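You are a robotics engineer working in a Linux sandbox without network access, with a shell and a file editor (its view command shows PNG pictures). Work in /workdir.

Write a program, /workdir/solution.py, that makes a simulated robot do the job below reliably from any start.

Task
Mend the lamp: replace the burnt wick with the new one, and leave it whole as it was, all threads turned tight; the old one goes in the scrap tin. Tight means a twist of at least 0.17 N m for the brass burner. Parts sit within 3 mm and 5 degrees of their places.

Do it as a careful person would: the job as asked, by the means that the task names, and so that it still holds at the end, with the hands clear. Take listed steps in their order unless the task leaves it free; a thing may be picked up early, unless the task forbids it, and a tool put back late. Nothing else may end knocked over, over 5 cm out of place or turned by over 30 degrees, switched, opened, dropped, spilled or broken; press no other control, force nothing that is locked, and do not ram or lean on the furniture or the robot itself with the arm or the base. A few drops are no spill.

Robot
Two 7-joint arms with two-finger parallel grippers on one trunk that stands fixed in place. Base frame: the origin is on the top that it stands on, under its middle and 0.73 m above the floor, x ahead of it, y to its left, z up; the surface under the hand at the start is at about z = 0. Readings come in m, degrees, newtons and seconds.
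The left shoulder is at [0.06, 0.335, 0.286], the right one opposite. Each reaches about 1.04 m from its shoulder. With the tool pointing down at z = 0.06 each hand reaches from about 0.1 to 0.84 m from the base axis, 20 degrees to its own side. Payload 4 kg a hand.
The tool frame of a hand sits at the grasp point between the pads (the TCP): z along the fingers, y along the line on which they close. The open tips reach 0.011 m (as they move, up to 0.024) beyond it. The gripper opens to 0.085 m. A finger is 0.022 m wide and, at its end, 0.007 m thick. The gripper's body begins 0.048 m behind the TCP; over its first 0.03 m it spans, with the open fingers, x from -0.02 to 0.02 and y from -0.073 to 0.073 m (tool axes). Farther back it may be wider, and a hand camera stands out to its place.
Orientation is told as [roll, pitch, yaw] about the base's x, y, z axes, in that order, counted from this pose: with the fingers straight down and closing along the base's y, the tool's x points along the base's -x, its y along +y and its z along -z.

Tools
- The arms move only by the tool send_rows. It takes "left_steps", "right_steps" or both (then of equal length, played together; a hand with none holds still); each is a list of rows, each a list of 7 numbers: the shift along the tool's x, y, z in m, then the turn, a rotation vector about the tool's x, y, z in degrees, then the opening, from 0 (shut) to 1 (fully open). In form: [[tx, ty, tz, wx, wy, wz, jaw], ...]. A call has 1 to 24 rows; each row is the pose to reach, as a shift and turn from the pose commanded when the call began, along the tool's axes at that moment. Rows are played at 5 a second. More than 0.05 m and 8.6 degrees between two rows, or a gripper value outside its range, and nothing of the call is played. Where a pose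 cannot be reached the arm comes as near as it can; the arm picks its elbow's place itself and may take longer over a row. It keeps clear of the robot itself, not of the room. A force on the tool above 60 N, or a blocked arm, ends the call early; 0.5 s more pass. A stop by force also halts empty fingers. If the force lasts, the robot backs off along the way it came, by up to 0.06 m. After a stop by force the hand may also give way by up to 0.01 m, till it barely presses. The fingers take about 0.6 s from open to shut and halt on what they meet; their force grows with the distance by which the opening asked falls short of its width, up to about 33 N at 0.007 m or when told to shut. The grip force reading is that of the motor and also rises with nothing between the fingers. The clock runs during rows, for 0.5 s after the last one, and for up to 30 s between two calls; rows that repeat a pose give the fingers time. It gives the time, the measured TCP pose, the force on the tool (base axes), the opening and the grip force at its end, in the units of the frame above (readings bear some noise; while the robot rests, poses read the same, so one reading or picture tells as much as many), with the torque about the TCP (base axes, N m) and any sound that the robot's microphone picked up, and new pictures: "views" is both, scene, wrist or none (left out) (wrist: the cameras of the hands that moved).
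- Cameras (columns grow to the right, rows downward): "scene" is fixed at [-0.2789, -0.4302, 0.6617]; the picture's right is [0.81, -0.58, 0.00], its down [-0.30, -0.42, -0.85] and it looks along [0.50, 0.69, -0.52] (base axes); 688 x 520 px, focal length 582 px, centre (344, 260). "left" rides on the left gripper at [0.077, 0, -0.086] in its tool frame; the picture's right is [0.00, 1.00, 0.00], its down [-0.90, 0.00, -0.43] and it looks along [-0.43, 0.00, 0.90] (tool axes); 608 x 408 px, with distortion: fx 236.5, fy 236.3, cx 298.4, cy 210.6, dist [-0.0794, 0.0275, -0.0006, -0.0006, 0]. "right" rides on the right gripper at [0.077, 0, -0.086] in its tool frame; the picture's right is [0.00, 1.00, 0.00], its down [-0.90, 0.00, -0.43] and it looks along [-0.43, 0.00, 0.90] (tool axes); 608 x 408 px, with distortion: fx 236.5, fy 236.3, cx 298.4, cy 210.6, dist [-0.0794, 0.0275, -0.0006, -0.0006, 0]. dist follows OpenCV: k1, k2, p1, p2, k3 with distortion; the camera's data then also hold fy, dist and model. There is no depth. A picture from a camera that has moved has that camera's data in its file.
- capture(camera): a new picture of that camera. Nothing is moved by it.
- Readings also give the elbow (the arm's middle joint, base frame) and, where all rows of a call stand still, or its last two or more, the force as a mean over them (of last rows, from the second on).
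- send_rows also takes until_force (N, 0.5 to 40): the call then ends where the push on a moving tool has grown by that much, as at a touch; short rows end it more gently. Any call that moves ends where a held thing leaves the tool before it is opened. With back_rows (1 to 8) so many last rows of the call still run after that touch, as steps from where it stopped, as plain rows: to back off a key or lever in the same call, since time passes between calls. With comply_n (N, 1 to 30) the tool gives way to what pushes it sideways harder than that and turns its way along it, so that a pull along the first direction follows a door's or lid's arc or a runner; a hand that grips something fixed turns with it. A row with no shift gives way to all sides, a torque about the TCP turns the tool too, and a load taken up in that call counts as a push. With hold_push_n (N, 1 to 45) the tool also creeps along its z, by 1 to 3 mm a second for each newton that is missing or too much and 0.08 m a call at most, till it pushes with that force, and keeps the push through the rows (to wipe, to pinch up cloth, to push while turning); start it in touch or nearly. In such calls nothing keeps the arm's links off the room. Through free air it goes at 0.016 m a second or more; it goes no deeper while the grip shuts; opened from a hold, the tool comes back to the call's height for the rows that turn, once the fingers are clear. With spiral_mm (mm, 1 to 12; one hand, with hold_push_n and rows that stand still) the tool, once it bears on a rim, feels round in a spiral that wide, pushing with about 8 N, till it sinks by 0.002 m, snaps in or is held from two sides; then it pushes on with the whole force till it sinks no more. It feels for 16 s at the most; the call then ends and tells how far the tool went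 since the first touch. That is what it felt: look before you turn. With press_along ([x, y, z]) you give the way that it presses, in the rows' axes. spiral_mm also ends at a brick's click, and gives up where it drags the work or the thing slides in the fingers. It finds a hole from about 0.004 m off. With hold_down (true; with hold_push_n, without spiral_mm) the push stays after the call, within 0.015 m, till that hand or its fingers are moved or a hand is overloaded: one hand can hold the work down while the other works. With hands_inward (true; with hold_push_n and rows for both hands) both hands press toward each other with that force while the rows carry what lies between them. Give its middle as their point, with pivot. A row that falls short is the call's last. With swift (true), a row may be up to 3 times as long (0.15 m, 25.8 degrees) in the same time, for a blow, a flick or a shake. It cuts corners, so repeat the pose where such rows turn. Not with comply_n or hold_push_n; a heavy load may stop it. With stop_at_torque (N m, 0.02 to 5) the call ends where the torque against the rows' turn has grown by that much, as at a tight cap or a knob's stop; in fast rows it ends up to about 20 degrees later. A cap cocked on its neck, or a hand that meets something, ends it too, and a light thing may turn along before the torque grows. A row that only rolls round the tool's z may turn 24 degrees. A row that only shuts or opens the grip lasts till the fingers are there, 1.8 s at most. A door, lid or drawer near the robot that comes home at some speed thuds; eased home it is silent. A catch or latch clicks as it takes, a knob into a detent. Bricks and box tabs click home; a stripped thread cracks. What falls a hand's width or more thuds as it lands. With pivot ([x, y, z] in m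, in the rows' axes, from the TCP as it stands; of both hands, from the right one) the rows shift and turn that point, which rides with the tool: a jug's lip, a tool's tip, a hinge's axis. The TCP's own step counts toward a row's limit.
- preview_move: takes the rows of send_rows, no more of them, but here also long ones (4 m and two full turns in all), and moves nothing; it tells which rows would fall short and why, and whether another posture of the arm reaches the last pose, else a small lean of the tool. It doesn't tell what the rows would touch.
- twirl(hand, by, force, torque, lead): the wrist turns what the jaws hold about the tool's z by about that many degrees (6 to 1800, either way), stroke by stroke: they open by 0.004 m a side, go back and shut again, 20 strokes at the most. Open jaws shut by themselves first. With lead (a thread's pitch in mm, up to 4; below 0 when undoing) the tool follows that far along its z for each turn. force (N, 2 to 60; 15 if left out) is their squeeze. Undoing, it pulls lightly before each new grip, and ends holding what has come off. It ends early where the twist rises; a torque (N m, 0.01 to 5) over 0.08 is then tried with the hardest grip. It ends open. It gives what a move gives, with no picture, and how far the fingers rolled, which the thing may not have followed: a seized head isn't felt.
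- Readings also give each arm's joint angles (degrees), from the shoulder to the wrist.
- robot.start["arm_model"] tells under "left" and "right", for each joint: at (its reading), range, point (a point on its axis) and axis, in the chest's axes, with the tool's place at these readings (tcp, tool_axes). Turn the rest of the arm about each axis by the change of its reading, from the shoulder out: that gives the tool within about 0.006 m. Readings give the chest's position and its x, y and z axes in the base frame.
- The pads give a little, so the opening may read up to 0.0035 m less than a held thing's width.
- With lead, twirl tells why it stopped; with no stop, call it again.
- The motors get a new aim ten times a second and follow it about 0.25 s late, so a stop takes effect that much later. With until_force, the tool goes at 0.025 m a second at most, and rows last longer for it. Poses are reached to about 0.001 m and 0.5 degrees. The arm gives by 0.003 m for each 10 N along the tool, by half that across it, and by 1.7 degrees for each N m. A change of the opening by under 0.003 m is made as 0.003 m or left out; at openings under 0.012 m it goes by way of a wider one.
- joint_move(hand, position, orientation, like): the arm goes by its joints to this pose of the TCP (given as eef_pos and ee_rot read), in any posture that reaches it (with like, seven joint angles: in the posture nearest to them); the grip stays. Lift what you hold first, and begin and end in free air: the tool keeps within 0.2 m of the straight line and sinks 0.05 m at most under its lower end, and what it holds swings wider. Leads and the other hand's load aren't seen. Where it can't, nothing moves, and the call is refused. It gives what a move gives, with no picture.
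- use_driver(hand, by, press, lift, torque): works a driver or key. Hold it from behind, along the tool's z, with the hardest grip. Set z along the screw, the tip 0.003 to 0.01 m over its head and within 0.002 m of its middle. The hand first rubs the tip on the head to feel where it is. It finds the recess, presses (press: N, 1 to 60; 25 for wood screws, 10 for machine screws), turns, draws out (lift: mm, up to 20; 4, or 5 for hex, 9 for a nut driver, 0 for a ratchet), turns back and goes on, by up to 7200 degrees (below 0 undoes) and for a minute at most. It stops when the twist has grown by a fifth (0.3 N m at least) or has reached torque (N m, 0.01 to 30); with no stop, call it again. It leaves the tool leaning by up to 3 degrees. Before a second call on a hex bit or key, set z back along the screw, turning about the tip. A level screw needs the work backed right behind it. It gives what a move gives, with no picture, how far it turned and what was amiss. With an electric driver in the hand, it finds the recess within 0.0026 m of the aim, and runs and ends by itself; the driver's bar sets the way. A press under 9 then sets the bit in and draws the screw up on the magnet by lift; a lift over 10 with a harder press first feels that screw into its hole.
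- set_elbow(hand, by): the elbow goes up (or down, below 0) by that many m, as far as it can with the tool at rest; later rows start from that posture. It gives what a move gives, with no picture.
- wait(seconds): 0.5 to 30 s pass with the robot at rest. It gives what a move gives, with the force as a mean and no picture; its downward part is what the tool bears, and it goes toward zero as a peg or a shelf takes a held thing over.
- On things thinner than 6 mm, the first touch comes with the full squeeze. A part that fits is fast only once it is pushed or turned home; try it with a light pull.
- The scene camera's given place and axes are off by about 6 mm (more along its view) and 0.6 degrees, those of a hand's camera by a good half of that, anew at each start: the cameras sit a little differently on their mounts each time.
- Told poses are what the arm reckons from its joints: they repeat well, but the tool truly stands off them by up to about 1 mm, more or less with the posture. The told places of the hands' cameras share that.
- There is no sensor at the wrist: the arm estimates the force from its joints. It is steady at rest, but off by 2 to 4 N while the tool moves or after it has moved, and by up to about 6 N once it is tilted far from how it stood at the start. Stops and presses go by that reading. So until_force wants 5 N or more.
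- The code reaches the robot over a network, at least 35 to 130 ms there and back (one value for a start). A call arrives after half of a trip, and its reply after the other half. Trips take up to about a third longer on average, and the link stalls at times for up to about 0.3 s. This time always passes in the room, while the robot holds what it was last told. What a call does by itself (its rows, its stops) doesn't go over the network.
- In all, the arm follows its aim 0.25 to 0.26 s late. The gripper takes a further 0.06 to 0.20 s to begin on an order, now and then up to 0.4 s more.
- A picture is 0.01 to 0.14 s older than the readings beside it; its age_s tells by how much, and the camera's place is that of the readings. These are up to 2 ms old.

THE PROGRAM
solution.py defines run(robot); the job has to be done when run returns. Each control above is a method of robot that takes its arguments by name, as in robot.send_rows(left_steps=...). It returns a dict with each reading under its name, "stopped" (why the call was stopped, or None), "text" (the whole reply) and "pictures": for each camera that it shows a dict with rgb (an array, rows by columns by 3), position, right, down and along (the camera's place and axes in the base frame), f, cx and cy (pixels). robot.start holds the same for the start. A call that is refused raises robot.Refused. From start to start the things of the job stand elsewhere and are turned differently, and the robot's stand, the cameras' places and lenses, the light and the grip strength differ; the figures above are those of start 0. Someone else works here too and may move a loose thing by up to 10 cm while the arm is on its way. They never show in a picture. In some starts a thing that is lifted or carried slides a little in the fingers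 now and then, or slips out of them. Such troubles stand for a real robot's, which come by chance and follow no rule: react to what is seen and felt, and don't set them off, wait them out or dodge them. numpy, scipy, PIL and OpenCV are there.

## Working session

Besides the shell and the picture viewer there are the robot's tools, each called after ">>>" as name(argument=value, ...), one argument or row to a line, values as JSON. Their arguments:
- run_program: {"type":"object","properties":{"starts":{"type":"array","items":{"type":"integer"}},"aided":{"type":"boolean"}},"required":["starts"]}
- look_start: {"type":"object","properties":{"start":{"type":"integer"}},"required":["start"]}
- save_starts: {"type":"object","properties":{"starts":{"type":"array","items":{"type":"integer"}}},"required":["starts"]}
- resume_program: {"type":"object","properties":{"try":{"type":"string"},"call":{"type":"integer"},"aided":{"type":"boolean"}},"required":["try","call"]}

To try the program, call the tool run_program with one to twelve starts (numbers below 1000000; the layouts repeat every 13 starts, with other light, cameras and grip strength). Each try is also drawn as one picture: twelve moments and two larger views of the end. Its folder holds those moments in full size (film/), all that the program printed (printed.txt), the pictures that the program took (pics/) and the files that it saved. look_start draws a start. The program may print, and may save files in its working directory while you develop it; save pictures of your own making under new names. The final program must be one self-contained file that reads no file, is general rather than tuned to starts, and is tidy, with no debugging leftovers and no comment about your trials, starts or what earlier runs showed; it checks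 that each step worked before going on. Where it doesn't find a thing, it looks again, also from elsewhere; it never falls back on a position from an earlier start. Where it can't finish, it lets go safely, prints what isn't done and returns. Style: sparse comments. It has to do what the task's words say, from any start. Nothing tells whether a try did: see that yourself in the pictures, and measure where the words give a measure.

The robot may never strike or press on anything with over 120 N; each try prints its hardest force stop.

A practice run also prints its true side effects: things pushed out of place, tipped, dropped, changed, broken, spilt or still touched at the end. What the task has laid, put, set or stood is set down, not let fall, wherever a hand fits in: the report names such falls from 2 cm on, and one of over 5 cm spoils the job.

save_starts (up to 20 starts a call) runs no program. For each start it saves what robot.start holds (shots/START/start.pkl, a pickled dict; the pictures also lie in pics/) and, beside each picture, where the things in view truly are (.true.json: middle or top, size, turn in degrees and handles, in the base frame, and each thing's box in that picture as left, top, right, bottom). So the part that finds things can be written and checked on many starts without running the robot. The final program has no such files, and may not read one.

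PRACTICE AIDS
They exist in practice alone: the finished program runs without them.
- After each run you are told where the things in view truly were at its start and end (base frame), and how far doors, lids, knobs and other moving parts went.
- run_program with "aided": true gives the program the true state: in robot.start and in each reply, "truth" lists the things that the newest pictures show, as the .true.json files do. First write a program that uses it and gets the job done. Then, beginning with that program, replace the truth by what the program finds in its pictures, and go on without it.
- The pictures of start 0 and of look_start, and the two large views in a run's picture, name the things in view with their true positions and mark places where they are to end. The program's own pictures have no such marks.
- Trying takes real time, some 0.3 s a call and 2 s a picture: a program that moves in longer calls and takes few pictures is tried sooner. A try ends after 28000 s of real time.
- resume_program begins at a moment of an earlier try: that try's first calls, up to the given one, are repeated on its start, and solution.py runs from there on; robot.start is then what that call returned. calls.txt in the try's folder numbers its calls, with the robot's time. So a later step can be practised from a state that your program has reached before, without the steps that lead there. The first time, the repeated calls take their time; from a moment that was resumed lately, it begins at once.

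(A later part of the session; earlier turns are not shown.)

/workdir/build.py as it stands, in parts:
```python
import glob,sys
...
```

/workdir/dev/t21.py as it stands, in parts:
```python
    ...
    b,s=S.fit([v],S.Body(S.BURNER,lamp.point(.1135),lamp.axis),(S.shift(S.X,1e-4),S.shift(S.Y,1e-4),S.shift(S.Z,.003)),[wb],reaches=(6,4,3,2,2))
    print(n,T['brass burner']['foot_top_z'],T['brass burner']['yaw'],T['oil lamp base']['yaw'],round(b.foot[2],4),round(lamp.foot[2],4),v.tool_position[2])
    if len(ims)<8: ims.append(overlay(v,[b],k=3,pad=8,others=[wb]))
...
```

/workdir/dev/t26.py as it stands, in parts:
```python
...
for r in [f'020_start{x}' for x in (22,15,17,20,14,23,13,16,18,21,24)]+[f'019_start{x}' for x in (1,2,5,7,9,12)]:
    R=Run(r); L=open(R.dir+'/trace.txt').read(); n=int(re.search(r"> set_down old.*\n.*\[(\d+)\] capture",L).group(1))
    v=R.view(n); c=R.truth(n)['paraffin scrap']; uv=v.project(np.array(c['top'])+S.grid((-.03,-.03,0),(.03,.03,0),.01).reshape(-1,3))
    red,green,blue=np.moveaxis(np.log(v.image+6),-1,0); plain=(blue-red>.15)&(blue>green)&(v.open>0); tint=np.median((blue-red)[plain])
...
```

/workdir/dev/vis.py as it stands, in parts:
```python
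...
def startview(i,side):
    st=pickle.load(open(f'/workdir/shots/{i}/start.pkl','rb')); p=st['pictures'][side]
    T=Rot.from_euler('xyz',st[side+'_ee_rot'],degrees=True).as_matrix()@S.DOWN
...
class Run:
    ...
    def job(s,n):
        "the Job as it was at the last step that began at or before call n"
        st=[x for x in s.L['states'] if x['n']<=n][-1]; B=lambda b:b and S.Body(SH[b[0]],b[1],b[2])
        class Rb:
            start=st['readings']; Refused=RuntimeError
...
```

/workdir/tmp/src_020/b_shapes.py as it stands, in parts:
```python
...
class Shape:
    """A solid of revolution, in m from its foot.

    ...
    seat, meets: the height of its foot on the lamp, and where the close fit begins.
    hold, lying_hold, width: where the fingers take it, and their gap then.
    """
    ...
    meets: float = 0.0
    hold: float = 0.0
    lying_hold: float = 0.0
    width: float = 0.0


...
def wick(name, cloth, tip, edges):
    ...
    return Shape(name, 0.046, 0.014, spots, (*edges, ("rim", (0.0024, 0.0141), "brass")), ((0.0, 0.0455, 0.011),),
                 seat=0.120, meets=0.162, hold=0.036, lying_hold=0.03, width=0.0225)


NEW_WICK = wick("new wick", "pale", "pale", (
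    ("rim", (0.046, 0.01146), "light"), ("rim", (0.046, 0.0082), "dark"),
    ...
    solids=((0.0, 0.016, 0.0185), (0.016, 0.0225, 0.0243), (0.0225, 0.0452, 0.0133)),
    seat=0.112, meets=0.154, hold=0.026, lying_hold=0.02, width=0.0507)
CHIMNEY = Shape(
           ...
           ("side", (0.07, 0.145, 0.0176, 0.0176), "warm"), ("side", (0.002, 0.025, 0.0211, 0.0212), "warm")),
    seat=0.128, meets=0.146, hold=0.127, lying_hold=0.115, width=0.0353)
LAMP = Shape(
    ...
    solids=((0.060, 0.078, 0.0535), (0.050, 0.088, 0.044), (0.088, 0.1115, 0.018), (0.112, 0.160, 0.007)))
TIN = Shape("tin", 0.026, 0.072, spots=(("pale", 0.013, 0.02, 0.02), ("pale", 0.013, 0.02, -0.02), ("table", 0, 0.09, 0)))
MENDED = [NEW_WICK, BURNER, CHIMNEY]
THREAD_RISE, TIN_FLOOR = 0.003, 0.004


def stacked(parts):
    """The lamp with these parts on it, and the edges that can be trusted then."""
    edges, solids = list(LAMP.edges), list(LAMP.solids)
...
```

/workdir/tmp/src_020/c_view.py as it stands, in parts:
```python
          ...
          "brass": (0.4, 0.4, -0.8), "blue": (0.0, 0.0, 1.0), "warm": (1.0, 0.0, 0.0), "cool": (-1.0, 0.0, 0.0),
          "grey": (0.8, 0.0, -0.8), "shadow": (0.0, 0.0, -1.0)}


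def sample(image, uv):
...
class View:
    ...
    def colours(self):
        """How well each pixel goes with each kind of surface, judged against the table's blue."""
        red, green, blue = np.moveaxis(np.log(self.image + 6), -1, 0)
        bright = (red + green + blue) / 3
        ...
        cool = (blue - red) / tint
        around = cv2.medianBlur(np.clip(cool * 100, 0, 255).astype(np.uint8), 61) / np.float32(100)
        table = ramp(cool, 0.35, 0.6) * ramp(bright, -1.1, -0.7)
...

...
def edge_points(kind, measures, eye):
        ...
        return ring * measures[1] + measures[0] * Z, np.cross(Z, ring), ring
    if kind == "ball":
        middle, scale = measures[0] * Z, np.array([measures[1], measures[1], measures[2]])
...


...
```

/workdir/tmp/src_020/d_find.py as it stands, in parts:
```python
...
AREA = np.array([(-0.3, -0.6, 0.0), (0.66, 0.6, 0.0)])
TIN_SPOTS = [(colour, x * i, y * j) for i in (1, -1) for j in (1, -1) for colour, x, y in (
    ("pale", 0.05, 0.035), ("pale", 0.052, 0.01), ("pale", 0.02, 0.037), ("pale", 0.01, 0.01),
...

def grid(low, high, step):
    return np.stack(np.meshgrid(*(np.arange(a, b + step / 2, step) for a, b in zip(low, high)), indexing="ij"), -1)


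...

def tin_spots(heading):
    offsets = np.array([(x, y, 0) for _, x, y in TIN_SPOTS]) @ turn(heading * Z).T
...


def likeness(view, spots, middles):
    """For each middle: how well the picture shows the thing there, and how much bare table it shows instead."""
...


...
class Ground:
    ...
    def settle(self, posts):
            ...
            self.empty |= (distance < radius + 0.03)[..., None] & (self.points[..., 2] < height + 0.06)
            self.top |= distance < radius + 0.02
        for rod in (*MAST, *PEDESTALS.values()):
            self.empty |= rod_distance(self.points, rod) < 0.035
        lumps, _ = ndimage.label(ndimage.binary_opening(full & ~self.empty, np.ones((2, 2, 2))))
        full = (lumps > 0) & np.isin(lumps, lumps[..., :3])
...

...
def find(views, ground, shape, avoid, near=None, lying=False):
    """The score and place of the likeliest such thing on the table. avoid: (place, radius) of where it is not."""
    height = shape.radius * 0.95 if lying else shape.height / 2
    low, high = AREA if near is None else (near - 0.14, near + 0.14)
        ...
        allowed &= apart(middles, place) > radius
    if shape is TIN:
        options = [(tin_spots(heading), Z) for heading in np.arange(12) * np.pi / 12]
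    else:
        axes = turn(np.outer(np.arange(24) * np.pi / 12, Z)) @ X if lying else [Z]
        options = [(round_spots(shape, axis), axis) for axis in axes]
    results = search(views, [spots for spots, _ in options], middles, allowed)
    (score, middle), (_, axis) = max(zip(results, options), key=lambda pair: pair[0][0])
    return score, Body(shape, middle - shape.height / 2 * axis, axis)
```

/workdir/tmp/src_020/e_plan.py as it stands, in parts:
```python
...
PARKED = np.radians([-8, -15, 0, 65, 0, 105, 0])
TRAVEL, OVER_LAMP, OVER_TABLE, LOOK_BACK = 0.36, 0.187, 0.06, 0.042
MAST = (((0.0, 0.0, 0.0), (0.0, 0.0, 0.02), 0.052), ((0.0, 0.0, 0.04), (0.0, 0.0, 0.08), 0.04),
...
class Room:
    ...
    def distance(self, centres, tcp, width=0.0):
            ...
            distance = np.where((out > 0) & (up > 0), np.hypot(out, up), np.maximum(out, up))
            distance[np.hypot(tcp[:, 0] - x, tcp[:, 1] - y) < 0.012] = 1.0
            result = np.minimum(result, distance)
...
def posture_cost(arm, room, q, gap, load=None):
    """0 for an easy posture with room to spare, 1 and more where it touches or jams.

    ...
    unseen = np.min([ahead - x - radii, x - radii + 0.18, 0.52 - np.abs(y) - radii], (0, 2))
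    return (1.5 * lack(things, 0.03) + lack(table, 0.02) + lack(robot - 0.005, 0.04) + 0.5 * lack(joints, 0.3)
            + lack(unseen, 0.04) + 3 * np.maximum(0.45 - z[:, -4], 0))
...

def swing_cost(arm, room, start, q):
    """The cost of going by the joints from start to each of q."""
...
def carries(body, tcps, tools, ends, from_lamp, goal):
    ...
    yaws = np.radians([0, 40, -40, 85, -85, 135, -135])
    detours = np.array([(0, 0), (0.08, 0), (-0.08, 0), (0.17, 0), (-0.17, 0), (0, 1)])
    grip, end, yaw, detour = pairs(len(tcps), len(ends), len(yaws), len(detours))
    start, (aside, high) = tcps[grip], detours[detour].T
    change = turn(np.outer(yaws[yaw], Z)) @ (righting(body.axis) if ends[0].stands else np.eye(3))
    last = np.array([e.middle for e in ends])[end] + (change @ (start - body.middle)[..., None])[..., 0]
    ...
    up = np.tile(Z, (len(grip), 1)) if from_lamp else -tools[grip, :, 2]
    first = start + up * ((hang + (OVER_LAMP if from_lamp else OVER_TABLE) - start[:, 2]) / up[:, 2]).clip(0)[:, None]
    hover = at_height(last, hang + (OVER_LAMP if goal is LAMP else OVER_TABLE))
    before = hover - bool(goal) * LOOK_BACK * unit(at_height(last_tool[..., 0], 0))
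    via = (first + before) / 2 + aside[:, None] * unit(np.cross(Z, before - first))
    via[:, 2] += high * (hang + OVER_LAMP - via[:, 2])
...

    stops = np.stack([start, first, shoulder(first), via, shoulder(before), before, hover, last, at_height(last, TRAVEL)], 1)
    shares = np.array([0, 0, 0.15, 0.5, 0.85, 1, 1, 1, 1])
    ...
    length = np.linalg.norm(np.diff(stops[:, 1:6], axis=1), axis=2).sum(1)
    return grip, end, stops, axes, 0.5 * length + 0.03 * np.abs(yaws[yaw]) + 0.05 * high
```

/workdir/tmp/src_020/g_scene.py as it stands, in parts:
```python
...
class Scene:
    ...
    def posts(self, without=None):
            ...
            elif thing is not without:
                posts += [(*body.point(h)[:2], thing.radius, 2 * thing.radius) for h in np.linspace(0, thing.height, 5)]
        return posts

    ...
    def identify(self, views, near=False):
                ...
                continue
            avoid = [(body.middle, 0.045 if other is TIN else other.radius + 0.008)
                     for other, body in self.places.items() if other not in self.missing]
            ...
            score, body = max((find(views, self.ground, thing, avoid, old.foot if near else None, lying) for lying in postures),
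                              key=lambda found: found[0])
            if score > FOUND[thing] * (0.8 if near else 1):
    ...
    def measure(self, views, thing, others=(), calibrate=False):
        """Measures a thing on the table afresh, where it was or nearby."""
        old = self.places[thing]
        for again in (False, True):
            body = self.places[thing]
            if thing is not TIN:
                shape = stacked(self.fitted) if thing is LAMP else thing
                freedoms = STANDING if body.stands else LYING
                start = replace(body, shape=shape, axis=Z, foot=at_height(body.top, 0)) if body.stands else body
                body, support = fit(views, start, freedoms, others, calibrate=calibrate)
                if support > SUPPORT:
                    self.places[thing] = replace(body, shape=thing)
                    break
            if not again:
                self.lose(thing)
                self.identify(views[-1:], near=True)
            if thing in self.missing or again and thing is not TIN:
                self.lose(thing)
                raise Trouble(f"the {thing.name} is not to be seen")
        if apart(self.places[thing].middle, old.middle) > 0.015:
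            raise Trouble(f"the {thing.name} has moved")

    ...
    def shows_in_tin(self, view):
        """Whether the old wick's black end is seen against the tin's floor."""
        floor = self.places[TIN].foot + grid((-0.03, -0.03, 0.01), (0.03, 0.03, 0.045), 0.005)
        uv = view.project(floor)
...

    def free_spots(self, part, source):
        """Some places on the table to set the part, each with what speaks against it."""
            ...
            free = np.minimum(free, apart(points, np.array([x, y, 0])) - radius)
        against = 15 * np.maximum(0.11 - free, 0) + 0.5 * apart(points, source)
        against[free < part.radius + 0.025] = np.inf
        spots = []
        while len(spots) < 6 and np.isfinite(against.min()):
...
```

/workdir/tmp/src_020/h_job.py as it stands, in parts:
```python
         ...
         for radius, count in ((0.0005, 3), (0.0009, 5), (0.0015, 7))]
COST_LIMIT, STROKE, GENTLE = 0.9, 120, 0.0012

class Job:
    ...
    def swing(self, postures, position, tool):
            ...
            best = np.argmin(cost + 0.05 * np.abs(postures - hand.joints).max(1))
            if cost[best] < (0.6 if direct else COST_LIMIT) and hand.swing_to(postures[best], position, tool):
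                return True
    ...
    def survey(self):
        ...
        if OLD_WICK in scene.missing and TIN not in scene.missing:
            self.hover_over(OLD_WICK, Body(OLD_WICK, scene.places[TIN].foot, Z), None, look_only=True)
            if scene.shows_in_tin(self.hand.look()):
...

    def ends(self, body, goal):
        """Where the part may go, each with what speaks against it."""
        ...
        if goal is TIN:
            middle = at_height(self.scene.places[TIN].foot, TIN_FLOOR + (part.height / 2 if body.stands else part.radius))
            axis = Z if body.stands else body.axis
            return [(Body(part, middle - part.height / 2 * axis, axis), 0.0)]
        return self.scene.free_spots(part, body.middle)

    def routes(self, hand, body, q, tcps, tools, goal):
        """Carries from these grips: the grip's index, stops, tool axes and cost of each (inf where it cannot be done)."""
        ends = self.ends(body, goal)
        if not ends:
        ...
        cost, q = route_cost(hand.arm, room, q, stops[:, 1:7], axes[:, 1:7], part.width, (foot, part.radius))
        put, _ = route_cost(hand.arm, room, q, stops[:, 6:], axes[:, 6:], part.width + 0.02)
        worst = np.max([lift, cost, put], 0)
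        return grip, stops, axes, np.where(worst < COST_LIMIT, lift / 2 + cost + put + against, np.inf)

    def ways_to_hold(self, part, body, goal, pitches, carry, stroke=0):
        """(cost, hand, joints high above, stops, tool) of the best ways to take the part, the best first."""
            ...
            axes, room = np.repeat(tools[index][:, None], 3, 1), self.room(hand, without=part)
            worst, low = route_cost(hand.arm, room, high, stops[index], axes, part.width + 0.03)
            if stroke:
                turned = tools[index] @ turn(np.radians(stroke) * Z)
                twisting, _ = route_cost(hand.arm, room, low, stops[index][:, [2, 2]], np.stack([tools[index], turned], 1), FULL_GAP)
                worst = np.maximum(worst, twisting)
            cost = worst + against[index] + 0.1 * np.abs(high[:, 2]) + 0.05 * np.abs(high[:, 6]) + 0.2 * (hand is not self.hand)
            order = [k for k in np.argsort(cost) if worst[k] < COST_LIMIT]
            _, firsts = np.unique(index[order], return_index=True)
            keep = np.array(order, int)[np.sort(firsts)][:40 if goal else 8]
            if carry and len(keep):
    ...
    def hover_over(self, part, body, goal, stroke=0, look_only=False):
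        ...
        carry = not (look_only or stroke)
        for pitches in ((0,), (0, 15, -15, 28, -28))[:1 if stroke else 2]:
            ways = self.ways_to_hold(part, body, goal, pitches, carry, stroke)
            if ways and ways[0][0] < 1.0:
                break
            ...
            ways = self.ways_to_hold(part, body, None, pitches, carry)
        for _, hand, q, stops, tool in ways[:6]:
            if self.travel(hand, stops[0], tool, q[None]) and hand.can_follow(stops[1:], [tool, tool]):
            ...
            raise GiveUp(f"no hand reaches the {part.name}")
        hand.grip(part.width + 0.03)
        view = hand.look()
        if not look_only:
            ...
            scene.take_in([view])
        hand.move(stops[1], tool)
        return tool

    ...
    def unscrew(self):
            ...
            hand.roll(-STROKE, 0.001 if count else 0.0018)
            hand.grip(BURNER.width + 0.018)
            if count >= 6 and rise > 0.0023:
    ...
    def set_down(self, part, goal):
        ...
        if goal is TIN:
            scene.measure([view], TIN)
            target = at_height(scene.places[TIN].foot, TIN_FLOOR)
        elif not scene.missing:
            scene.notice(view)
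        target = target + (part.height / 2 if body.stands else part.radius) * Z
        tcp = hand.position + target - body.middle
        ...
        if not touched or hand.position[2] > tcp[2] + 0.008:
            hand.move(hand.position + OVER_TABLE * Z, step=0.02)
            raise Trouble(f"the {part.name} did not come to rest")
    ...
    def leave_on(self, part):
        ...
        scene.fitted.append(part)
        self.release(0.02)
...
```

```bash
cd /workdir && cat > dev/ed.py <<'E'
def sub(p,a,b,end=None):
    p='/workdir/'+p; s=open(p).read()
    if end is None:
        assert s.count(a)==1,(p,a,s.count(a)); s=s.replace(a,b)
    else:
        i=s.index(a); j=s.index(end,i); s=s[:i]+b+s[j:]
    open(p,'w').write(s)
A,B,C,D,E,F,G,H=('src/'+x+'.py' for x in 'a_head b_shapes c_view d_find e_plan f_hands g_scene h_job'.split())
E
cat > dev/e1.py <<'X'
from ed import *
sub(B,'''    hold, lying_hold, width: where''','''    rest: the height of its axis when it lies.
    hold, lying_hold, width: where''')
sub(B,'''    hold: float = 0.0
    lying''','''    rest: float = 0.0
    hold: float = 0.0
    lying''')
sub(B,'meets=0.162, hold','meets=0.162, rest=0.013, hold'); sub(B,'meets=0.154, hold','meets=0.154, rest=0.0248, hold'); sub(B,'meets=0.146, hold','meets=0.146, rest=0.02, hold')
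sub(B,'TIN = Shape(','''TIN = Shape(
    "tin", 0.12, 0.045,
    spots=(*(("pale", height, aside, 0) for height in (0.012, 0.06, 0.108) for aside in (0.01, 0.033)),
           *(("table", height, 0.058, 0) for height in (0.015, 0.06, 0.105)),
           ("table", -0.018, 0.022, 0), ("table", 0.138, 0.022, 0)),
    edges=(("tray", (0.013, 0.045, 0.06), "light"),), rest=0.013)
''','MENDED =')
sub(B,'"""A solid of revolution, in m from its foot.','"""A solid of revolution, in m from its foot; the tin counts as one that lies.')
sub(C,'''        red, green, blue = np.moveaxis(np.log''','''        logs = np.log(self.image + 6)
        plain = (logs[..., 2] > logs[..., 0] + 0.1) & (logs[..., 2] > logs[..., 1]) & (self.open > 0)
        table = np.median(logs[plain], 0) if plain.any() else np.median(logs, (0, 1)) + TABLE_TINT
        red, green, blue = np.moveaxis(logs - table + TABLE_TINT, -1, 0)
        bright, cool = (red + green + blue) / 3, (blue - red) / (TABLE_TINT[2] - TABLE_TINT[0])
''','        around = cv2')
sub(C,'''"shadow": (0.0, 0.0, -1.0)}
''','''"shadow": (0.0, 0.0, -1.0)}
TABLE_TINT = np.array([-0.18, 0.02, 0.16])
''')
sub(C,'''    if kind == "ball":''','''    if kind == "tray":
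        outward = np.repeat([Y, -Y, Z, -Z], 12, 0)
        tangents = np.cross(X, outward)
        points = (outward + np.tile(np.linspace(-0.7, 0.7, 12), 4)[:, None] * tangents) * measures
        return points + (np.sign(eye[0]) * measures[0], 0, measures[2]), tangents, outward
    if kind == "ball":''')
sub(D,'TIN_SPOTS = [','','\n\ndef grid')
sub(D,'def tin_spots','','def likeness')
sub(D,'''    height = shape.radius * 0.95 if lying''','''    height = shape.rest if lying''')
sub(D,'''    if shape is TIN:
''','''    axes = turn(np.outer(np.arange(24) * np.pi / 12, Z)) @ X if lying else [Z]
    results = search(views, [round_spots(shape, axis) for axis in axes], middles, allowed)
    (score, middle), axis = max(zip(results, axes), key=lambda pair: pair[0][0])
''','    return score, Body(')
sub(D,'''            self.top |= distance < radius + 0.02
''','''            self.top |= distance < radius + 0.02
            if height >= LAMP.height:
                self.empty |= (distance < 0.135)[..., None] & (self.points[..., 2] > 0.1)
''')
sub(G,'''                posts += [(*body.point(h)[:2]''','''                inset = min(thing.radius, thing.height / 2)
                heights = np.linspace(inset, thing.height - inset, 2 + round(thing.height / thing.radius / 2))
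                posts += [(*body.point(h)[:2], 1.2 * thing.radius, 2 * thing.rest) for h in heights]
''','        return posts')
sub(G,'''            avoid = [(body.middle, 0.045''','''            avoid = [(body.middle, other.radius + 0.008) for other, body in self.places.items() if other not in self.missing]
            postures = (not old.stands,) if near else {LAMP: (False,), TIN: (True,)}.get(thing, (False, True))
            score, body = max((find(views, self.ground, thing, avoid, old.middle if near else None, lying) for lying in postures),
''','                              key=lambda found')
sub(G,'''        old = self.places[thing]
        for again in''','''        old = self.places[thing]
        for again in (False, True):
            body = replace(self.places[thing], shape=stacked(self.fitted) if thing is LAMP else thing)
            if body.stands:
                body, support = fit(views, replace(body, foot=at_height(body.top, 0), axis=Z), STANDING, others, calibrate=calibrate)
            else:
                body, support = fit(views, body, LYING, others, reaches=(20, 14, 10, 7, 4, 3, 2, 2))
            if support > SUPPORT:
                break
            self.lose(thing)
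            if not again:
                self.identify(views[-1:], near=True)
            if thing in self.missing:
                raise Trouble(f"the {thing.name} is not to be seen")
        self.places[thing] = replace(body, shape=thing)
        if apart(body.middle, old.middle) > 0.02:
''','            raise Trouble(f"the {thing.name} has moved")')
sub(G,'floor = self.places[TIN].foot + grid((-0.03, -0.03, 0.01), (0.03, 0.03, 0.045), 0.005)','floor = at_height(self.places[TIN].middle, 0) + grid((-0.03, -0.03, 0.01), (0.03, 0.03, 0.045), 0.005)')
sub(G,'against = 15 * np.maximum(0.11 - free, 0) + 0.5 * apart(points, source)','against = 10 * np.maximum(0.1 - free, 0) + apart(points, source)')

sub(E,'TRAVEL, OVER_LAMP, OVER_TABLE, LOOK_BACK = 0.36, 0.187, 0.06, 0.042','TRAVEL, OVER_LAMP, OVER_TIN, LOOK_BACK, PLAY = 0.36, 0.187, 0.06, 0.042, 0.018\nCRAMPED, BLOCKED = 0.9, 10.0')
sub(E,'np.hypot(tcp[:, 0] - x, tcp[:, 1] - y) < 0.012]','np.hypot(tcp[:, 0] - x, tcp[:, 1] - y) < max(0.012, radius / 2)]')
sub(E,'"""0 for an easy posture with room to spare, 1 and more where it touches or jams.','"""0 for an easy posture with room to spare, BLOCKED and more where it touches.')
sub(E,'''    return (1.5 * lack(things''','''    blocked = (things < 0.003) | (robot < 0.006) | (table < 0.002) | (unseen < 0.003)
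    return (1.5 * lack(things, 0.03) + lack(table, 0.02) + lack(robot - 0.005, 0.04) + 0.5 * lack(joints, 0.3)
            + lack(unseen, 0.04) + 3 * np.maximum(0.45 - z[:, -4], 0) + BLOCKED * blocked)


def route_cost(arm, room, q, positions, tools, gap, load=None):
    """Follows routes (candidate, stop, ...) from the joints q. Gives each one's cost and last joints."""
    costs = []
    for k in range(1, positions.shape[1]):
        way, rotation = positions[:, k] - positions[:, k - 1], rotation_between(tools[:, k - 1], tools[:, k])
        count = int(max(np.linalg.norm(way, axis=1).max() / 0.04, np.linalg.norm(rotation, axis=1).max() / 0.3)) + 1
        for share in np.arange(1, count + 1) / count:
            q, missing = arm.reach(q, positions[:, k - 1] + share * way, turn(share * rotation) @ tools[:, k - 1], 2)
            costs.append(posture_cost(arm, room, q, gap, load) + BLOCKED * ramp(missing, 0.001, 0.004))
    return np.max(costs, 0) + 0.5 * np.mean(costs, 0), q


''','def swing_cost')
sub(E,'''    detours = np.array([(0, 0)''','''    detours = np.array([*((aside, 0.035) for aside in (0, 0.07, -0.07, 0.16, -0.16)),
                        *((aside, 0.075) for aside in (0, 0.1, -0.1)), (0, OVER_LAMP)])
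    grip, end, yaw, detour = pairs(len(tcps), len(ends), len(yaws), len(detours))
    start, (aside, cruise) = tcps[grip], detours[detour].T
''','    change = turn(')
sub(E,'(OVER_LAMP if from_lamp else OVER_TABLE)','(OVER_LAMP if from_lamp else cruise)')
sub(E,'hang + (OVER_LAMP if goal is LAMP else OVER_TABLE))','hang + {LAMP: OVER_LAMP, TIN: OVER_TIN, None: 0.035}[goal])')
sub(E,'''    via = (first + before) / 2''','''    via = at_height((first + before) / 2 + aside[:, None] * unit(np.cross(Z, before - first)), hang + cruise)

    def shoulder(point):
        inward = point + np.minimum(apart(via, point) / 2, 0.08)[:, None] * unit(at_height(via - point, 0))
        return at_height(inward, np.maximum(point[:, 2], via[:, 2]))

''','    stops = np.stack([start, first')
sub(E,'0.5 * length + 0.03 * np.abs(yaws[yaw]) + 0.05 * high','length + 0.03 * np.abs(yaws[yaw]) + 1.5 * cruise')

sub(H,'COST_LIMIT, STROKE, GENTLE = 0.9, 120, 0.0012','STROKE, GENTLE = 120, 0.0012')
sub(H,'(0.6 if direct else COST_LIMIT)','(0.6 if direct else 1.5)')
sub(H,'Body(OLD_WICK, scene.places[TIN].foot, Z)','Body(OLD_WICK, at_height(scene.places[TIN].middle, TIN_FLOOR), Z)')
sub(H,'middle = at_height(self.scene.places[TIN].foot, TIN_FLOOR + (part.height / 2 if body.stands else part.radius))','middle = at_height(self.scene.places[TIN].middle, TIN_FLOOR + (part.height / 2 if body.stands else part.rest))')
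sub(H,'''part.width + 0.02)
        worst =''','''part.width + PLAY)
        return grip, stops, axes, np.where(np.max([lift, cost, put], 0) < BLOCKED, lift / 2 + cost + put + against, np.inf)

''','    def ways_to_hold')
sub(H,'stops[index], axes, part.width + 0.03)','stops[index], axes, part.width + PLAY)')
sub(H,'np.stack([tools[index], turned], 1), FULL_GAP)','np.stack([tools[index], turned], 1), part.width + PLAY)')
sub(H,'if worst[k] < COST_LIMIT]','if worst[k] < BLOCKED]')
sub(H,'[:40 if goal else 8]','[:24 if goal else 6]')
sub(H,'(0, 15, -15, 28, -28)','(0, 14, -14, 27, -27, 40, -40)')
sub(H,'ways[0][0] < 1.0:','ways[0][0] < 1.3:')
sub(H,'''        hand.grip(part.width + 0.03)
''','''        hand.grip(part.width + PLAY)
''')
s=open('/workdir/'+H).read().replace('BURNER.width + 0.018','BURNER.width + PLAY').replace('self.release(0.02)','self.release(PLAY)'); open('/workdir/'+H,'w').write(s)
sub(H,'''            scene.measure([view], TIN)
            target = at_height(scene.places[TIN].foot, TIN_FLOOR)''','''            scene.measure([view], TIN, others=[body])
            target = at_height(scene.places[TIN].middle, TIN_FLOOR)''')
sub(H,'(part.height / 2 if body.stands else part.radius) * Z','(part.height / 2 if body.stands else part.rest) * Z')
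sub(H,'hand.move(hand.position + OVER_TABLE * Z, step=0.02)','hand.move(hand.position + 0.035 * Z, step=0.02)')
sub('dev/vis.py',"S.Body(SH[b[0]],b[1],b[2])\n        class","(S.Body(S.TIN,b[1]+[-.06,0,.013],S.X) if b[0]=='tin' and b[2][2]>.9 else S.Body(SH[b[0]],b[1],b[2]))\n        class")
X
python3 dev/e1.py && python3 build.py && cat > dev/reg.py <<'E'
from vis import *
import sys,re,time
# the first survey of each run, and the tin at the look pose, against the truth
TN={S.LAMP:'oil lamp base',S.TIN:'paraffin scrap',S.NEW_WICK:'new wick'}
for r in sys.argv[1:]:
    R=Run(r); L=open(R.dir+'/trace.txt').read(); end=L.index('    find'); ns=[int(x) for x in re.findall(r'\[(\d+)\] capture',L[:end])][2:]
    views=[R.view(n) for n in ns]; sc=S.Scene(); T={}
    for k,t in R.L['truth'][::-1]: T.update({o['name']:o for o in t})
    scores={}; f0=S.find
    def f(*a):
        s,b=f0(*a); scores[a[2]]=max(s,scores.get(a[2],0)); return s,b
    S.find=f; t=time.time(); sc.take_in(views); S.find=f0; out=f'{r[4:]:8} {time.time()-t:.0f}s'
    for th,nm in TN.items():
        c=np.array(T[nm].get('centre',T[nm].get('top'))); b=sc.places.get(th)
        out+=f" | {th.name} {scores[th]:.2f} "+(f"{S.apart(b.middle,c)*1000:.0f}mm{'' if b.stands or th is S.TIN else ' LYING'}" if b else 'MISSING')
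    m=re.search(r"> set_down old.*\n.*\[(\d+)\] capture",L)
    if m:
        n=int(m.group(1)); v=R.view(n); c=R.truth(n)['paraffin scrap']; b,s=S.fit([v],sc.places[S.TIN],S.LYING,reaches=(20,14,10,7,4,3,2,2))
        s2,b2=S.find([v],sc.ground,S.TIN,[],b.middle,True)
        out+=f" | fit {s:.2f} {S.apart(b.middle,np.array(c['top']))*1000:.1f}mm {(np.degrees(np.arctan2(b.axis[1],b.axis[0]))-c['yaw']+90)%180-90:.0f}deg near {s2:.2f} {S.apart(b2.middle,b.middle)*1000:.0f}mm"
    print(out,flush=True)
E
python3 dev/reg.py 020_start{13,14,15,16,17,18,19,20,21,22,23,24} 019_start12
```

```text
Traceback (most recent call last):
  File "/workdir/dev/reg.py", line 12, in <module>
    S.find=f; t=time.time(); sc.take_in(views); S.find=f0; out=f'{r[4:]:8} {time.time()-t:.0f}s'
                             ~~~~~~~~~~^^^^^^^
  File "/workdir/dev/sol.py", line 889, in take_in
    self.ground.add(view)
    ~~~~~~~~~~~~~~~^^^^^^
  File "/workdir/dev/sol.py", line 469, in add
    self.empty |= table | shown & (sample(cv2.medianBlur(view.colours["floor"], 5), uv) > 0.5)
                                          ~~~~~~~~~~~~~~^^^^^^^^^^^^^^^^^^^^^^^^^^
cv2.error: OpenCV(4.12.0) /io/opencv/modules/imgproc/src/median_blur.simd.hpp:887: error: (-210:Unsupported format or combination of formats)  in function 'medianBlur'
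```

```bash
cd /workdir && sed -i 's/TABLE_TINT = np.array(\[-0.18, 0.02, 0.16\])/TABLE_TINT = np.float32([-0.18, 0.02, 0.16])/' src/c_view.py && python3 build.py && python3 dev/reg.py 020_start{13,14,15,16,17,18,19,20,21,22,23,24} 019_start12
```

```text
start13  6s | lamp 1.01 3mm | tin 1.04 2mm | new wick 0.76 3mm | fit 0.93 0.3mm -0deg near 0.91 7mm
start14  6s | lamp 1.03 2mm | tin 1.03 4mm | new wick 0.85 2mm | fit 1.00 0.3mm 0deg near 0.86 0mm
start15  6s | lamp 1.03 5mm | tin 1.03 0mm | new wick 0.78 12mm | fit 0.98 1.3mm -1deg near 0.88 0mm
start16  9s | lamp 1.02 4mm | tin 1.03 5mm | new wick 0.74 3mm | fit 1.00 0.2mm -0deg near 0.88 5mm
start17  7s | lamp 1.03 4mm | tin 1.04 6mm | new wick 0.79 3mm | fit 0.98 0.5mm 0deg near 0.88 0mm
start18  7s | lamp 1.04 5mm | tin 1.03 5mm | new wick 0.75 1mm | fit 0.94 0.3mm 0deg near 0.97 0mm
start19  6s | lamp 1.02 6mm | tin 1.02 7mm | new wick 0.62 4mm
start20  7s | lamp 1.02 7mm | tin 1.03 0mm | new wick 0.80 4mm | fit 0.94 0.2mm -0deg near 0.97 5mm
start21  8s | lamp 1.02 5mm | tin 1.03 5mm | new wick 0.68 6mm | fit 0.98 1.2mm 0deg near 1.04 7mm
start22  6s | lamp 1.03 2mm | tin 1.04 3mm | new wick 0.81 1mm | fit 0.94 1.4mm 1deg near 0.97 5mm
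start23  8s | lamp 1.04 4mm | tin 0.98 10mm | new wick 0.81 6mm | fit 1.00 1.0mm -1deg near 0.97 7mm
start24  8s | lamp 0.99 7mm | tin 1.03 5mm | new wick 0.62 2mm | fit 1.00 0.5mm 0deg near 0.88 5mm
start12  7s | lamp 1.03 2mm | tin 1.03 9mm | new wick 0.56 7mm | fit 0.96 0.4mm 1deg near 0.97 5mm
```

```bash
cd /workdir && cat > dev/t27.py <<'E'
from why import *
import time
P=(0,14,-14,27,-27,40,-40)
def show(j,part,goal,stroke=0):
    for pitches in ((0,),P)[:1 if stroke else 2]:
        t=time.time(); w=j.ways_to_hold(part,j.scene.body(part),goal,pitches,not stroke,stroke)
        print(part.name,len(pitches),f'{time.time()-t:.1f}s',[(round(float(x[0]),2),x[1].side,Rot.from_matrix(x[4]@S.DOWN).as_euler('xyz',degrees=True).round().tolist()) for x in w[:3]])
j=Run('020_start19').job(999); show(j,S.BURNER,None,-120); show(j,S.BURNER,None,120); show(j,S.BURNER,None)
j.scene.fitted=[S.OLD_WICK]; show(j,S.OLD_WICK,S.TIN); j.scene.fitted=[]; show(j,S.NEW_WICK,S.LAMP)
j=Run('020_start21').job(999); j.scene.places[S.TIN]=S.Body(S.TIN,np.array([.141,-.04,.013]),S.unit(np.array([-.1,-1,0]))); show(j,S.NEW_WICK,S.LAMP)
j=Run('020_start24').job(999); show(j,S.BURNER,S.LAMP)
j=Run('020_start22').job(999); print(j.scene.missing and j.scene.missing[0].name, j.held.shape.name); h=j.hand; b=j.held_body(); print(b.foot,[(s.foot.round(2).tolist(),round(c,2)) for s,c in j.scene.free_spots(S.OLD_WICK,b.middle)])
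_,stops,axes,cost=j.routes(h,b,h.joints[None],h.position[None],h.tool[None],None); print(np.sort(cost)[:4])
E
python3 dev/t27.py
```

```text
burner 1 0.2s [(0.37, 'left', [0.0, -0.0, -45.0]), (0.39, 'left', [-0.0, 0.0, 135.0]), (0.48, 'left', [0.0, -0.0, -60.0])]
burner 1 0.2s [(0.39, 'left', [-0.0, -0.0, 60.0]), (0.42, 'left', [-0.0, -0.0, 45.0]), (0.44, 'left', [-0.0, -0.0, 30.0])]
burner 1 4.4s [(1.73, 'left', [-0.0, 0.0, 150.0]), (1.75, 'left', [0.0, 0.0, -180.0]), (1.89, 'left', [-0.0, 0.0, 165.0])]
burner 7 4.7s [(1.73, 'left', [-0.0, 0.0, 150.0]), (1.75, 'left', [0.0, 0.0, -180.0]), (1.76, 'right', [0.0, -14.0, -135.0])]
old wick 1 2.8s [(2.17, 'right', [-0.0, 0.0, 120.0]), (2.31, 'right', [-0.0, 0.0, 105.0]), (2.67, 'right', [0.0, -0.0, -90.0])]
old wick 7 3.4s [(1.05, 'right', [-0.0, 14.0, 45.0]), (1.11, 'right', [-0.0, 14.0, 75.0]), (1.12, 'right', [-0.0, 14.0, 90.0])]
new wick 1 1.5s [(1.14, 'left', [0.0, 0.0, 135.0]), (1.14, 'left', [0.0, 0.0, -60.0]), (1.42, 'left', [0.0, 0.0, 45.0])]
new wick 7 3.5s [(0.87, 'right', [0.0, -27.0, -135.0]), (0.88, 'right', [0.0, -14.0, -135.0]), (0.92, 'right', [0.0, -27.0, -120.0])]
new wick 1 0.2s []
new wick 7 3.0s [(1.69, 'right', [0.0, -27.0, 180.0]), (1.79, 'right', [-0.0, 27.0, -15.0]), (1.82, 'right', [0.0, -27.0, 165.0])]
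burner 1 0.4s [(2.43, 'right', [0.0, 0.0, 30.0]), (2.79, 'right', [0.0, 0.0, 15.0]), (3.17, 'right', [0.0, 0.0, 45.0])]
burner 7 1.3s [(2.2, 'right', [0.0, 14.0, -105.0]), (2.44, 'right', [0.0, 0.0, 30.0]), (2.82, 'right', [0.0, 0.0, 15.0])]
tin old wick
[ 0.165 -0.14   0.06 ] [([0.22, -0.33, 0.0], np.float64(0.2)), ([0.28, -0.31, 0.0], np.float64(0.21)), ([0.2, -0.39, 0.0], np.float64(0.25)), ([0.4, -0.09, 0.0], np.float64(0.25)), ([0.27, -0.37, 0.0], np.float64(0.26)), ([0.34, -0.34, 0.0], np.float64(0.27))]
[inf inf inf inf]
```

```bash
cd /workdir && cat > dev/t28.py <<'E'
from why import *
j=Run('020_start22').job(999); h=j.hand; b=j.held_body(); room=j.room(h,S.OLD_WICK)
print(parts(h.arm,room,h.joints[None],.0229))
_,stops,axes,cost=j.routes(h,b,h.joints[None],h.position[None],h.tool[None],None)
q=h.joints[None]; foot=((b.foot-h.position)@h.tool)[None]
for k in range(1,9):
    c,q=S.route_cost(h.arm,room,q,stops[:1,k-1:k+1],axes[:1,k-1:k+1],.0229,(foot,.014) if k<7 else None); print(k,stops[0,k],c,parts(h.arm,room,q,.0229))
E
python3 dev/t28.py
```

```text
robot 0.080(rod1,ball11) things 0.050(ball2) table 0.122 joint3 0.84 unseen0 0.232 elbow 0.62 q [71. 37. -9. 97.  8. 46. -9.]
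1 [ 0.165 -0.14   0.096] [0.] robot 0.079(rod1,ball11) things 0.050(ball2) table 0.122 joint3 0.85 unseen0 0.232 elbow 0.62 q [71. 37. -9. 97.  8. 46. -9.]
2 [ 0.18  -0.187  0.096] [0.] robot 0.056(rod1,ball11) things 0.102(ball4) table 0.122 joint3 1.04 unseen2 0.230 elbow 0.60 q [71. 42. -9. 86.  8. 52. -8.]
3 [ 0.195 -0.235  0.071] [0.52] robot 0.041(rod1,ball4) things 0.025(ball2) table 0.097 joint5 1.07 unseen2 0.182 elbow 0.56 q [72. 50. -9. 75.  8. 56. -7.]
4 [ 0.21  -0.282  0.071] [0.264] robot 0.028(rod1,ball4) things 0.051(ball2) table 0.097 joint5 0.94 unseen2 0.135 elbow 0.52 q [73. 56. -8. 61.  8. 63. -6.]
5 [ 0.225 -0.33   0.071] [0.571] robot 0.038(rod1,ball4) things 0.014(ball11 ground) table 0.097 joint3 0.71 unseen2 0.087 elbow 0.47 q [73. 64. -8. 43.  7. 73. -4.]
6 [ 0.225 -0.33   0.071] [0.646] robot 0.038(rod1,ball4) things 0.014(ball11 ground) table 0.097 joint3 0.71 unseen2 0.087 elbow 0.47 q [73. 64. -8. 43.  7. 73. -4.]
7 [ 0.225 -0.33   0.036] [0.04] robot 0.038(rod1,ball4) things 0.043(ball11 ground) table 0.062 joint3 0.74 unseen2 0.087 elbow 0.45 q [73. 66. -8. 44.  8. 69. -4.]
8 [ 0.225 -0.33   0.36 ] [18.429] robot 0.022(rod11,ball15) things 0.006(ball10 ground) table 0.228 joint3 0.00 unseen2 0.103 elbow 0.42 q [ 77.  72.  -5.   2.   6. 117.   2.]
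```

```bash
cd /workdir && cat > dev/e2.py <<'X'
from ed import *
sub(G,'def free_spots(self, part, source):','def free_spots(self, part, source, shoulder):')
sub(G,'''        against[free < part.radius + 0.025] = np.inf
''','''        against += 5 * np.maximum(np.abs(apart(points, shoulder) - 0.4) - 0.15, 0)
        against[free < part.radius + 0.025] = np.inf
''')
sub(H,'def ends(self, body, goal):','def ends(self, hand, body, goal):')
sub(H,'free_spots(part, body.middle)','free_spots(part, body.middle, hand.arm.points[1])')
sub(H,'self.ends(body, goal)','self.ends(hand, body, goal)')
sub(H,'''        hand.move(stops[1], tool)
        return tool''','''        if cost < 2 * CRAMPED:
            hand.move(stops[1], tool)
        elif hand.feel(stops[1] + 0.1 * unit(stops[0] - stops[1]), tool) or hand.feel(stops[1], tool):
            raise Trouble(f"something is in the way to the {part.name}")
        return tool''')
sub(H,'for _, hand, q, stops, tool in ways[:6]:','for cost, hand, q, stops, tool in ways[:8]:')
X
python3 dev/e2.py; python3 - <<'X'
import sys; sys.path.insert(0,'/workdir/dev')
from ed import *
sub(H,'''        if cost < 2 * CRAMPED:
            hand.move(stops[1], tool)
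        elif hand.feel(stops[1] + 0.1 * unit(stops[0] - stops[1]), tool) or hand.feel(stops[1], tool):
            raise Trouble(f"something is in the way to the {part.name}")
''','''        if cost < CRAMPED:
            hand.move(stops[1], tool)
        elif hand.feel(stops[1], tool, force=10):
            raise Trouble(f"something is in the way to the {part.name}")
''')
sub(E,'CRAMPED, BLOCKED = 0.9, 10.0','CRAMPED, BLOCKED = 1.5, 10.0')
sub(H,'ways[0][0] < 1.3:','ways[0][0] < CRAMPED:')
X
python3 build.py dev/trace.py; sed -n '/def hover_over/,/def calibrate/p' src/h_job.py
```

```text
    def hover_over(self, part, body, goal, stroke=0, look_only=False):
        """Brings a hand just above the part, looking on the way. Gives the tool's axes for the grip."""
        scene = self.scene
        carry = not (look_only or stroke)
        for pitches in ((0,), (0, 14, -14, 27, -27, 40, -40))[:1 if stroke else 2]:
            ways = self.ways_to_hold(part, body, goal, pitches, carry, stroke)
            if ways and ways[0][0] < CRAMPED:
                break
        if not ways and goal and carry:
            self.regrip = True
            ways = self.ways_to_hold(part, body, None, pitches, carry)
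        for cost, hand, q, stops, tool in ways[:8]:
            if self.travel(hand, stops[0], tool, q[None]) and hand.can_follow(stops[1:], [tool, tool]):
                break
        else:
            raise GiveUp(f"no hand reaches the {part.name}")
        hand.grip(part.width + PLAY)
        view = hand.look()
        if not look_only:
            scene.notice(view)
            scene.take_in([view])
        if cost < CRAMPED:
            hand.move(stops[1], tool)
        elif hand.feel(stops[1], tool, force=10):
            raise Trouble(f"something is in the way to the {part.name}")
        return tool

    def calibrate(self, thing):
```

```bash
cd /workdir && cat > dev/lay.py <<'E'
# ---- dev test: lay one part on its side, to practise picking it up
_LAYOUTS = [(.122,.166),(.245,.257),(.13,.139),(.172,.213),(.151,.041),(.176,.165),(.019,-.15),(.208,.181),(.142,.189),(.153,.079),(.328,-.057),(.135,.187),(.141,.033)]
_PLAN = {0: CHIMNEY, 1: BURNER, 2: NEW_WICK, 3: OLD_WICK, 5: CHIMNEY, 7: BURNER, 10: NEW_WICK, 12: BURNER}
_done = []
_place = Job.place
def _lay_place(self, goal):
    lamp = self.scene.places[LAMP].foot
    part = _PLAN.get(int(np.argmin(np.linalg.norm(np.array(_LAYOUTS) - lamp[:2], axis=1))))
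    if _done or self.held.shape is not part: return _place(self, goal)
    _done.append(1)
    def lay(part, goal):
        hand = self.hand; body = self.held_body(); hang = hand.position[2] - body.foot[2]
        for a in (-50, 50, -42, 42):
            tool = hand.tool @ turn(np.radians(a) * Y); axis = tool @ self.held.axis
            p = at_height(hand.position, hang * axis[2] + part.radius * .8 + .004)
            c, _ = route_cost(hand.arm, self.room(hand), hand.joints[None], np.array([[hand.position, at_height(p, .1 + hang), p]]), np.array([[hand.tool, tool, tool]]), .05)
            if c[0] < BLOCKED and hand.can_follow([p], [tool]): break
        hand.move(at_height(p, max(hand.position[2], p[2])), tool); hand.move(p, tool, .01)
        hand.grip(0.08); hand.move(p - .08 * tool[:, 2], tool); hand.robot.wait(seconds=3)
        raise Trouble("laid down for the test")
    self.set_down = lay
    try: _place(self, None)
    finally: del self.set_down
Job.place = _lay_place
E
python3 build.py dev/trace.py dev/lay.py
```

```text
(no output)
```

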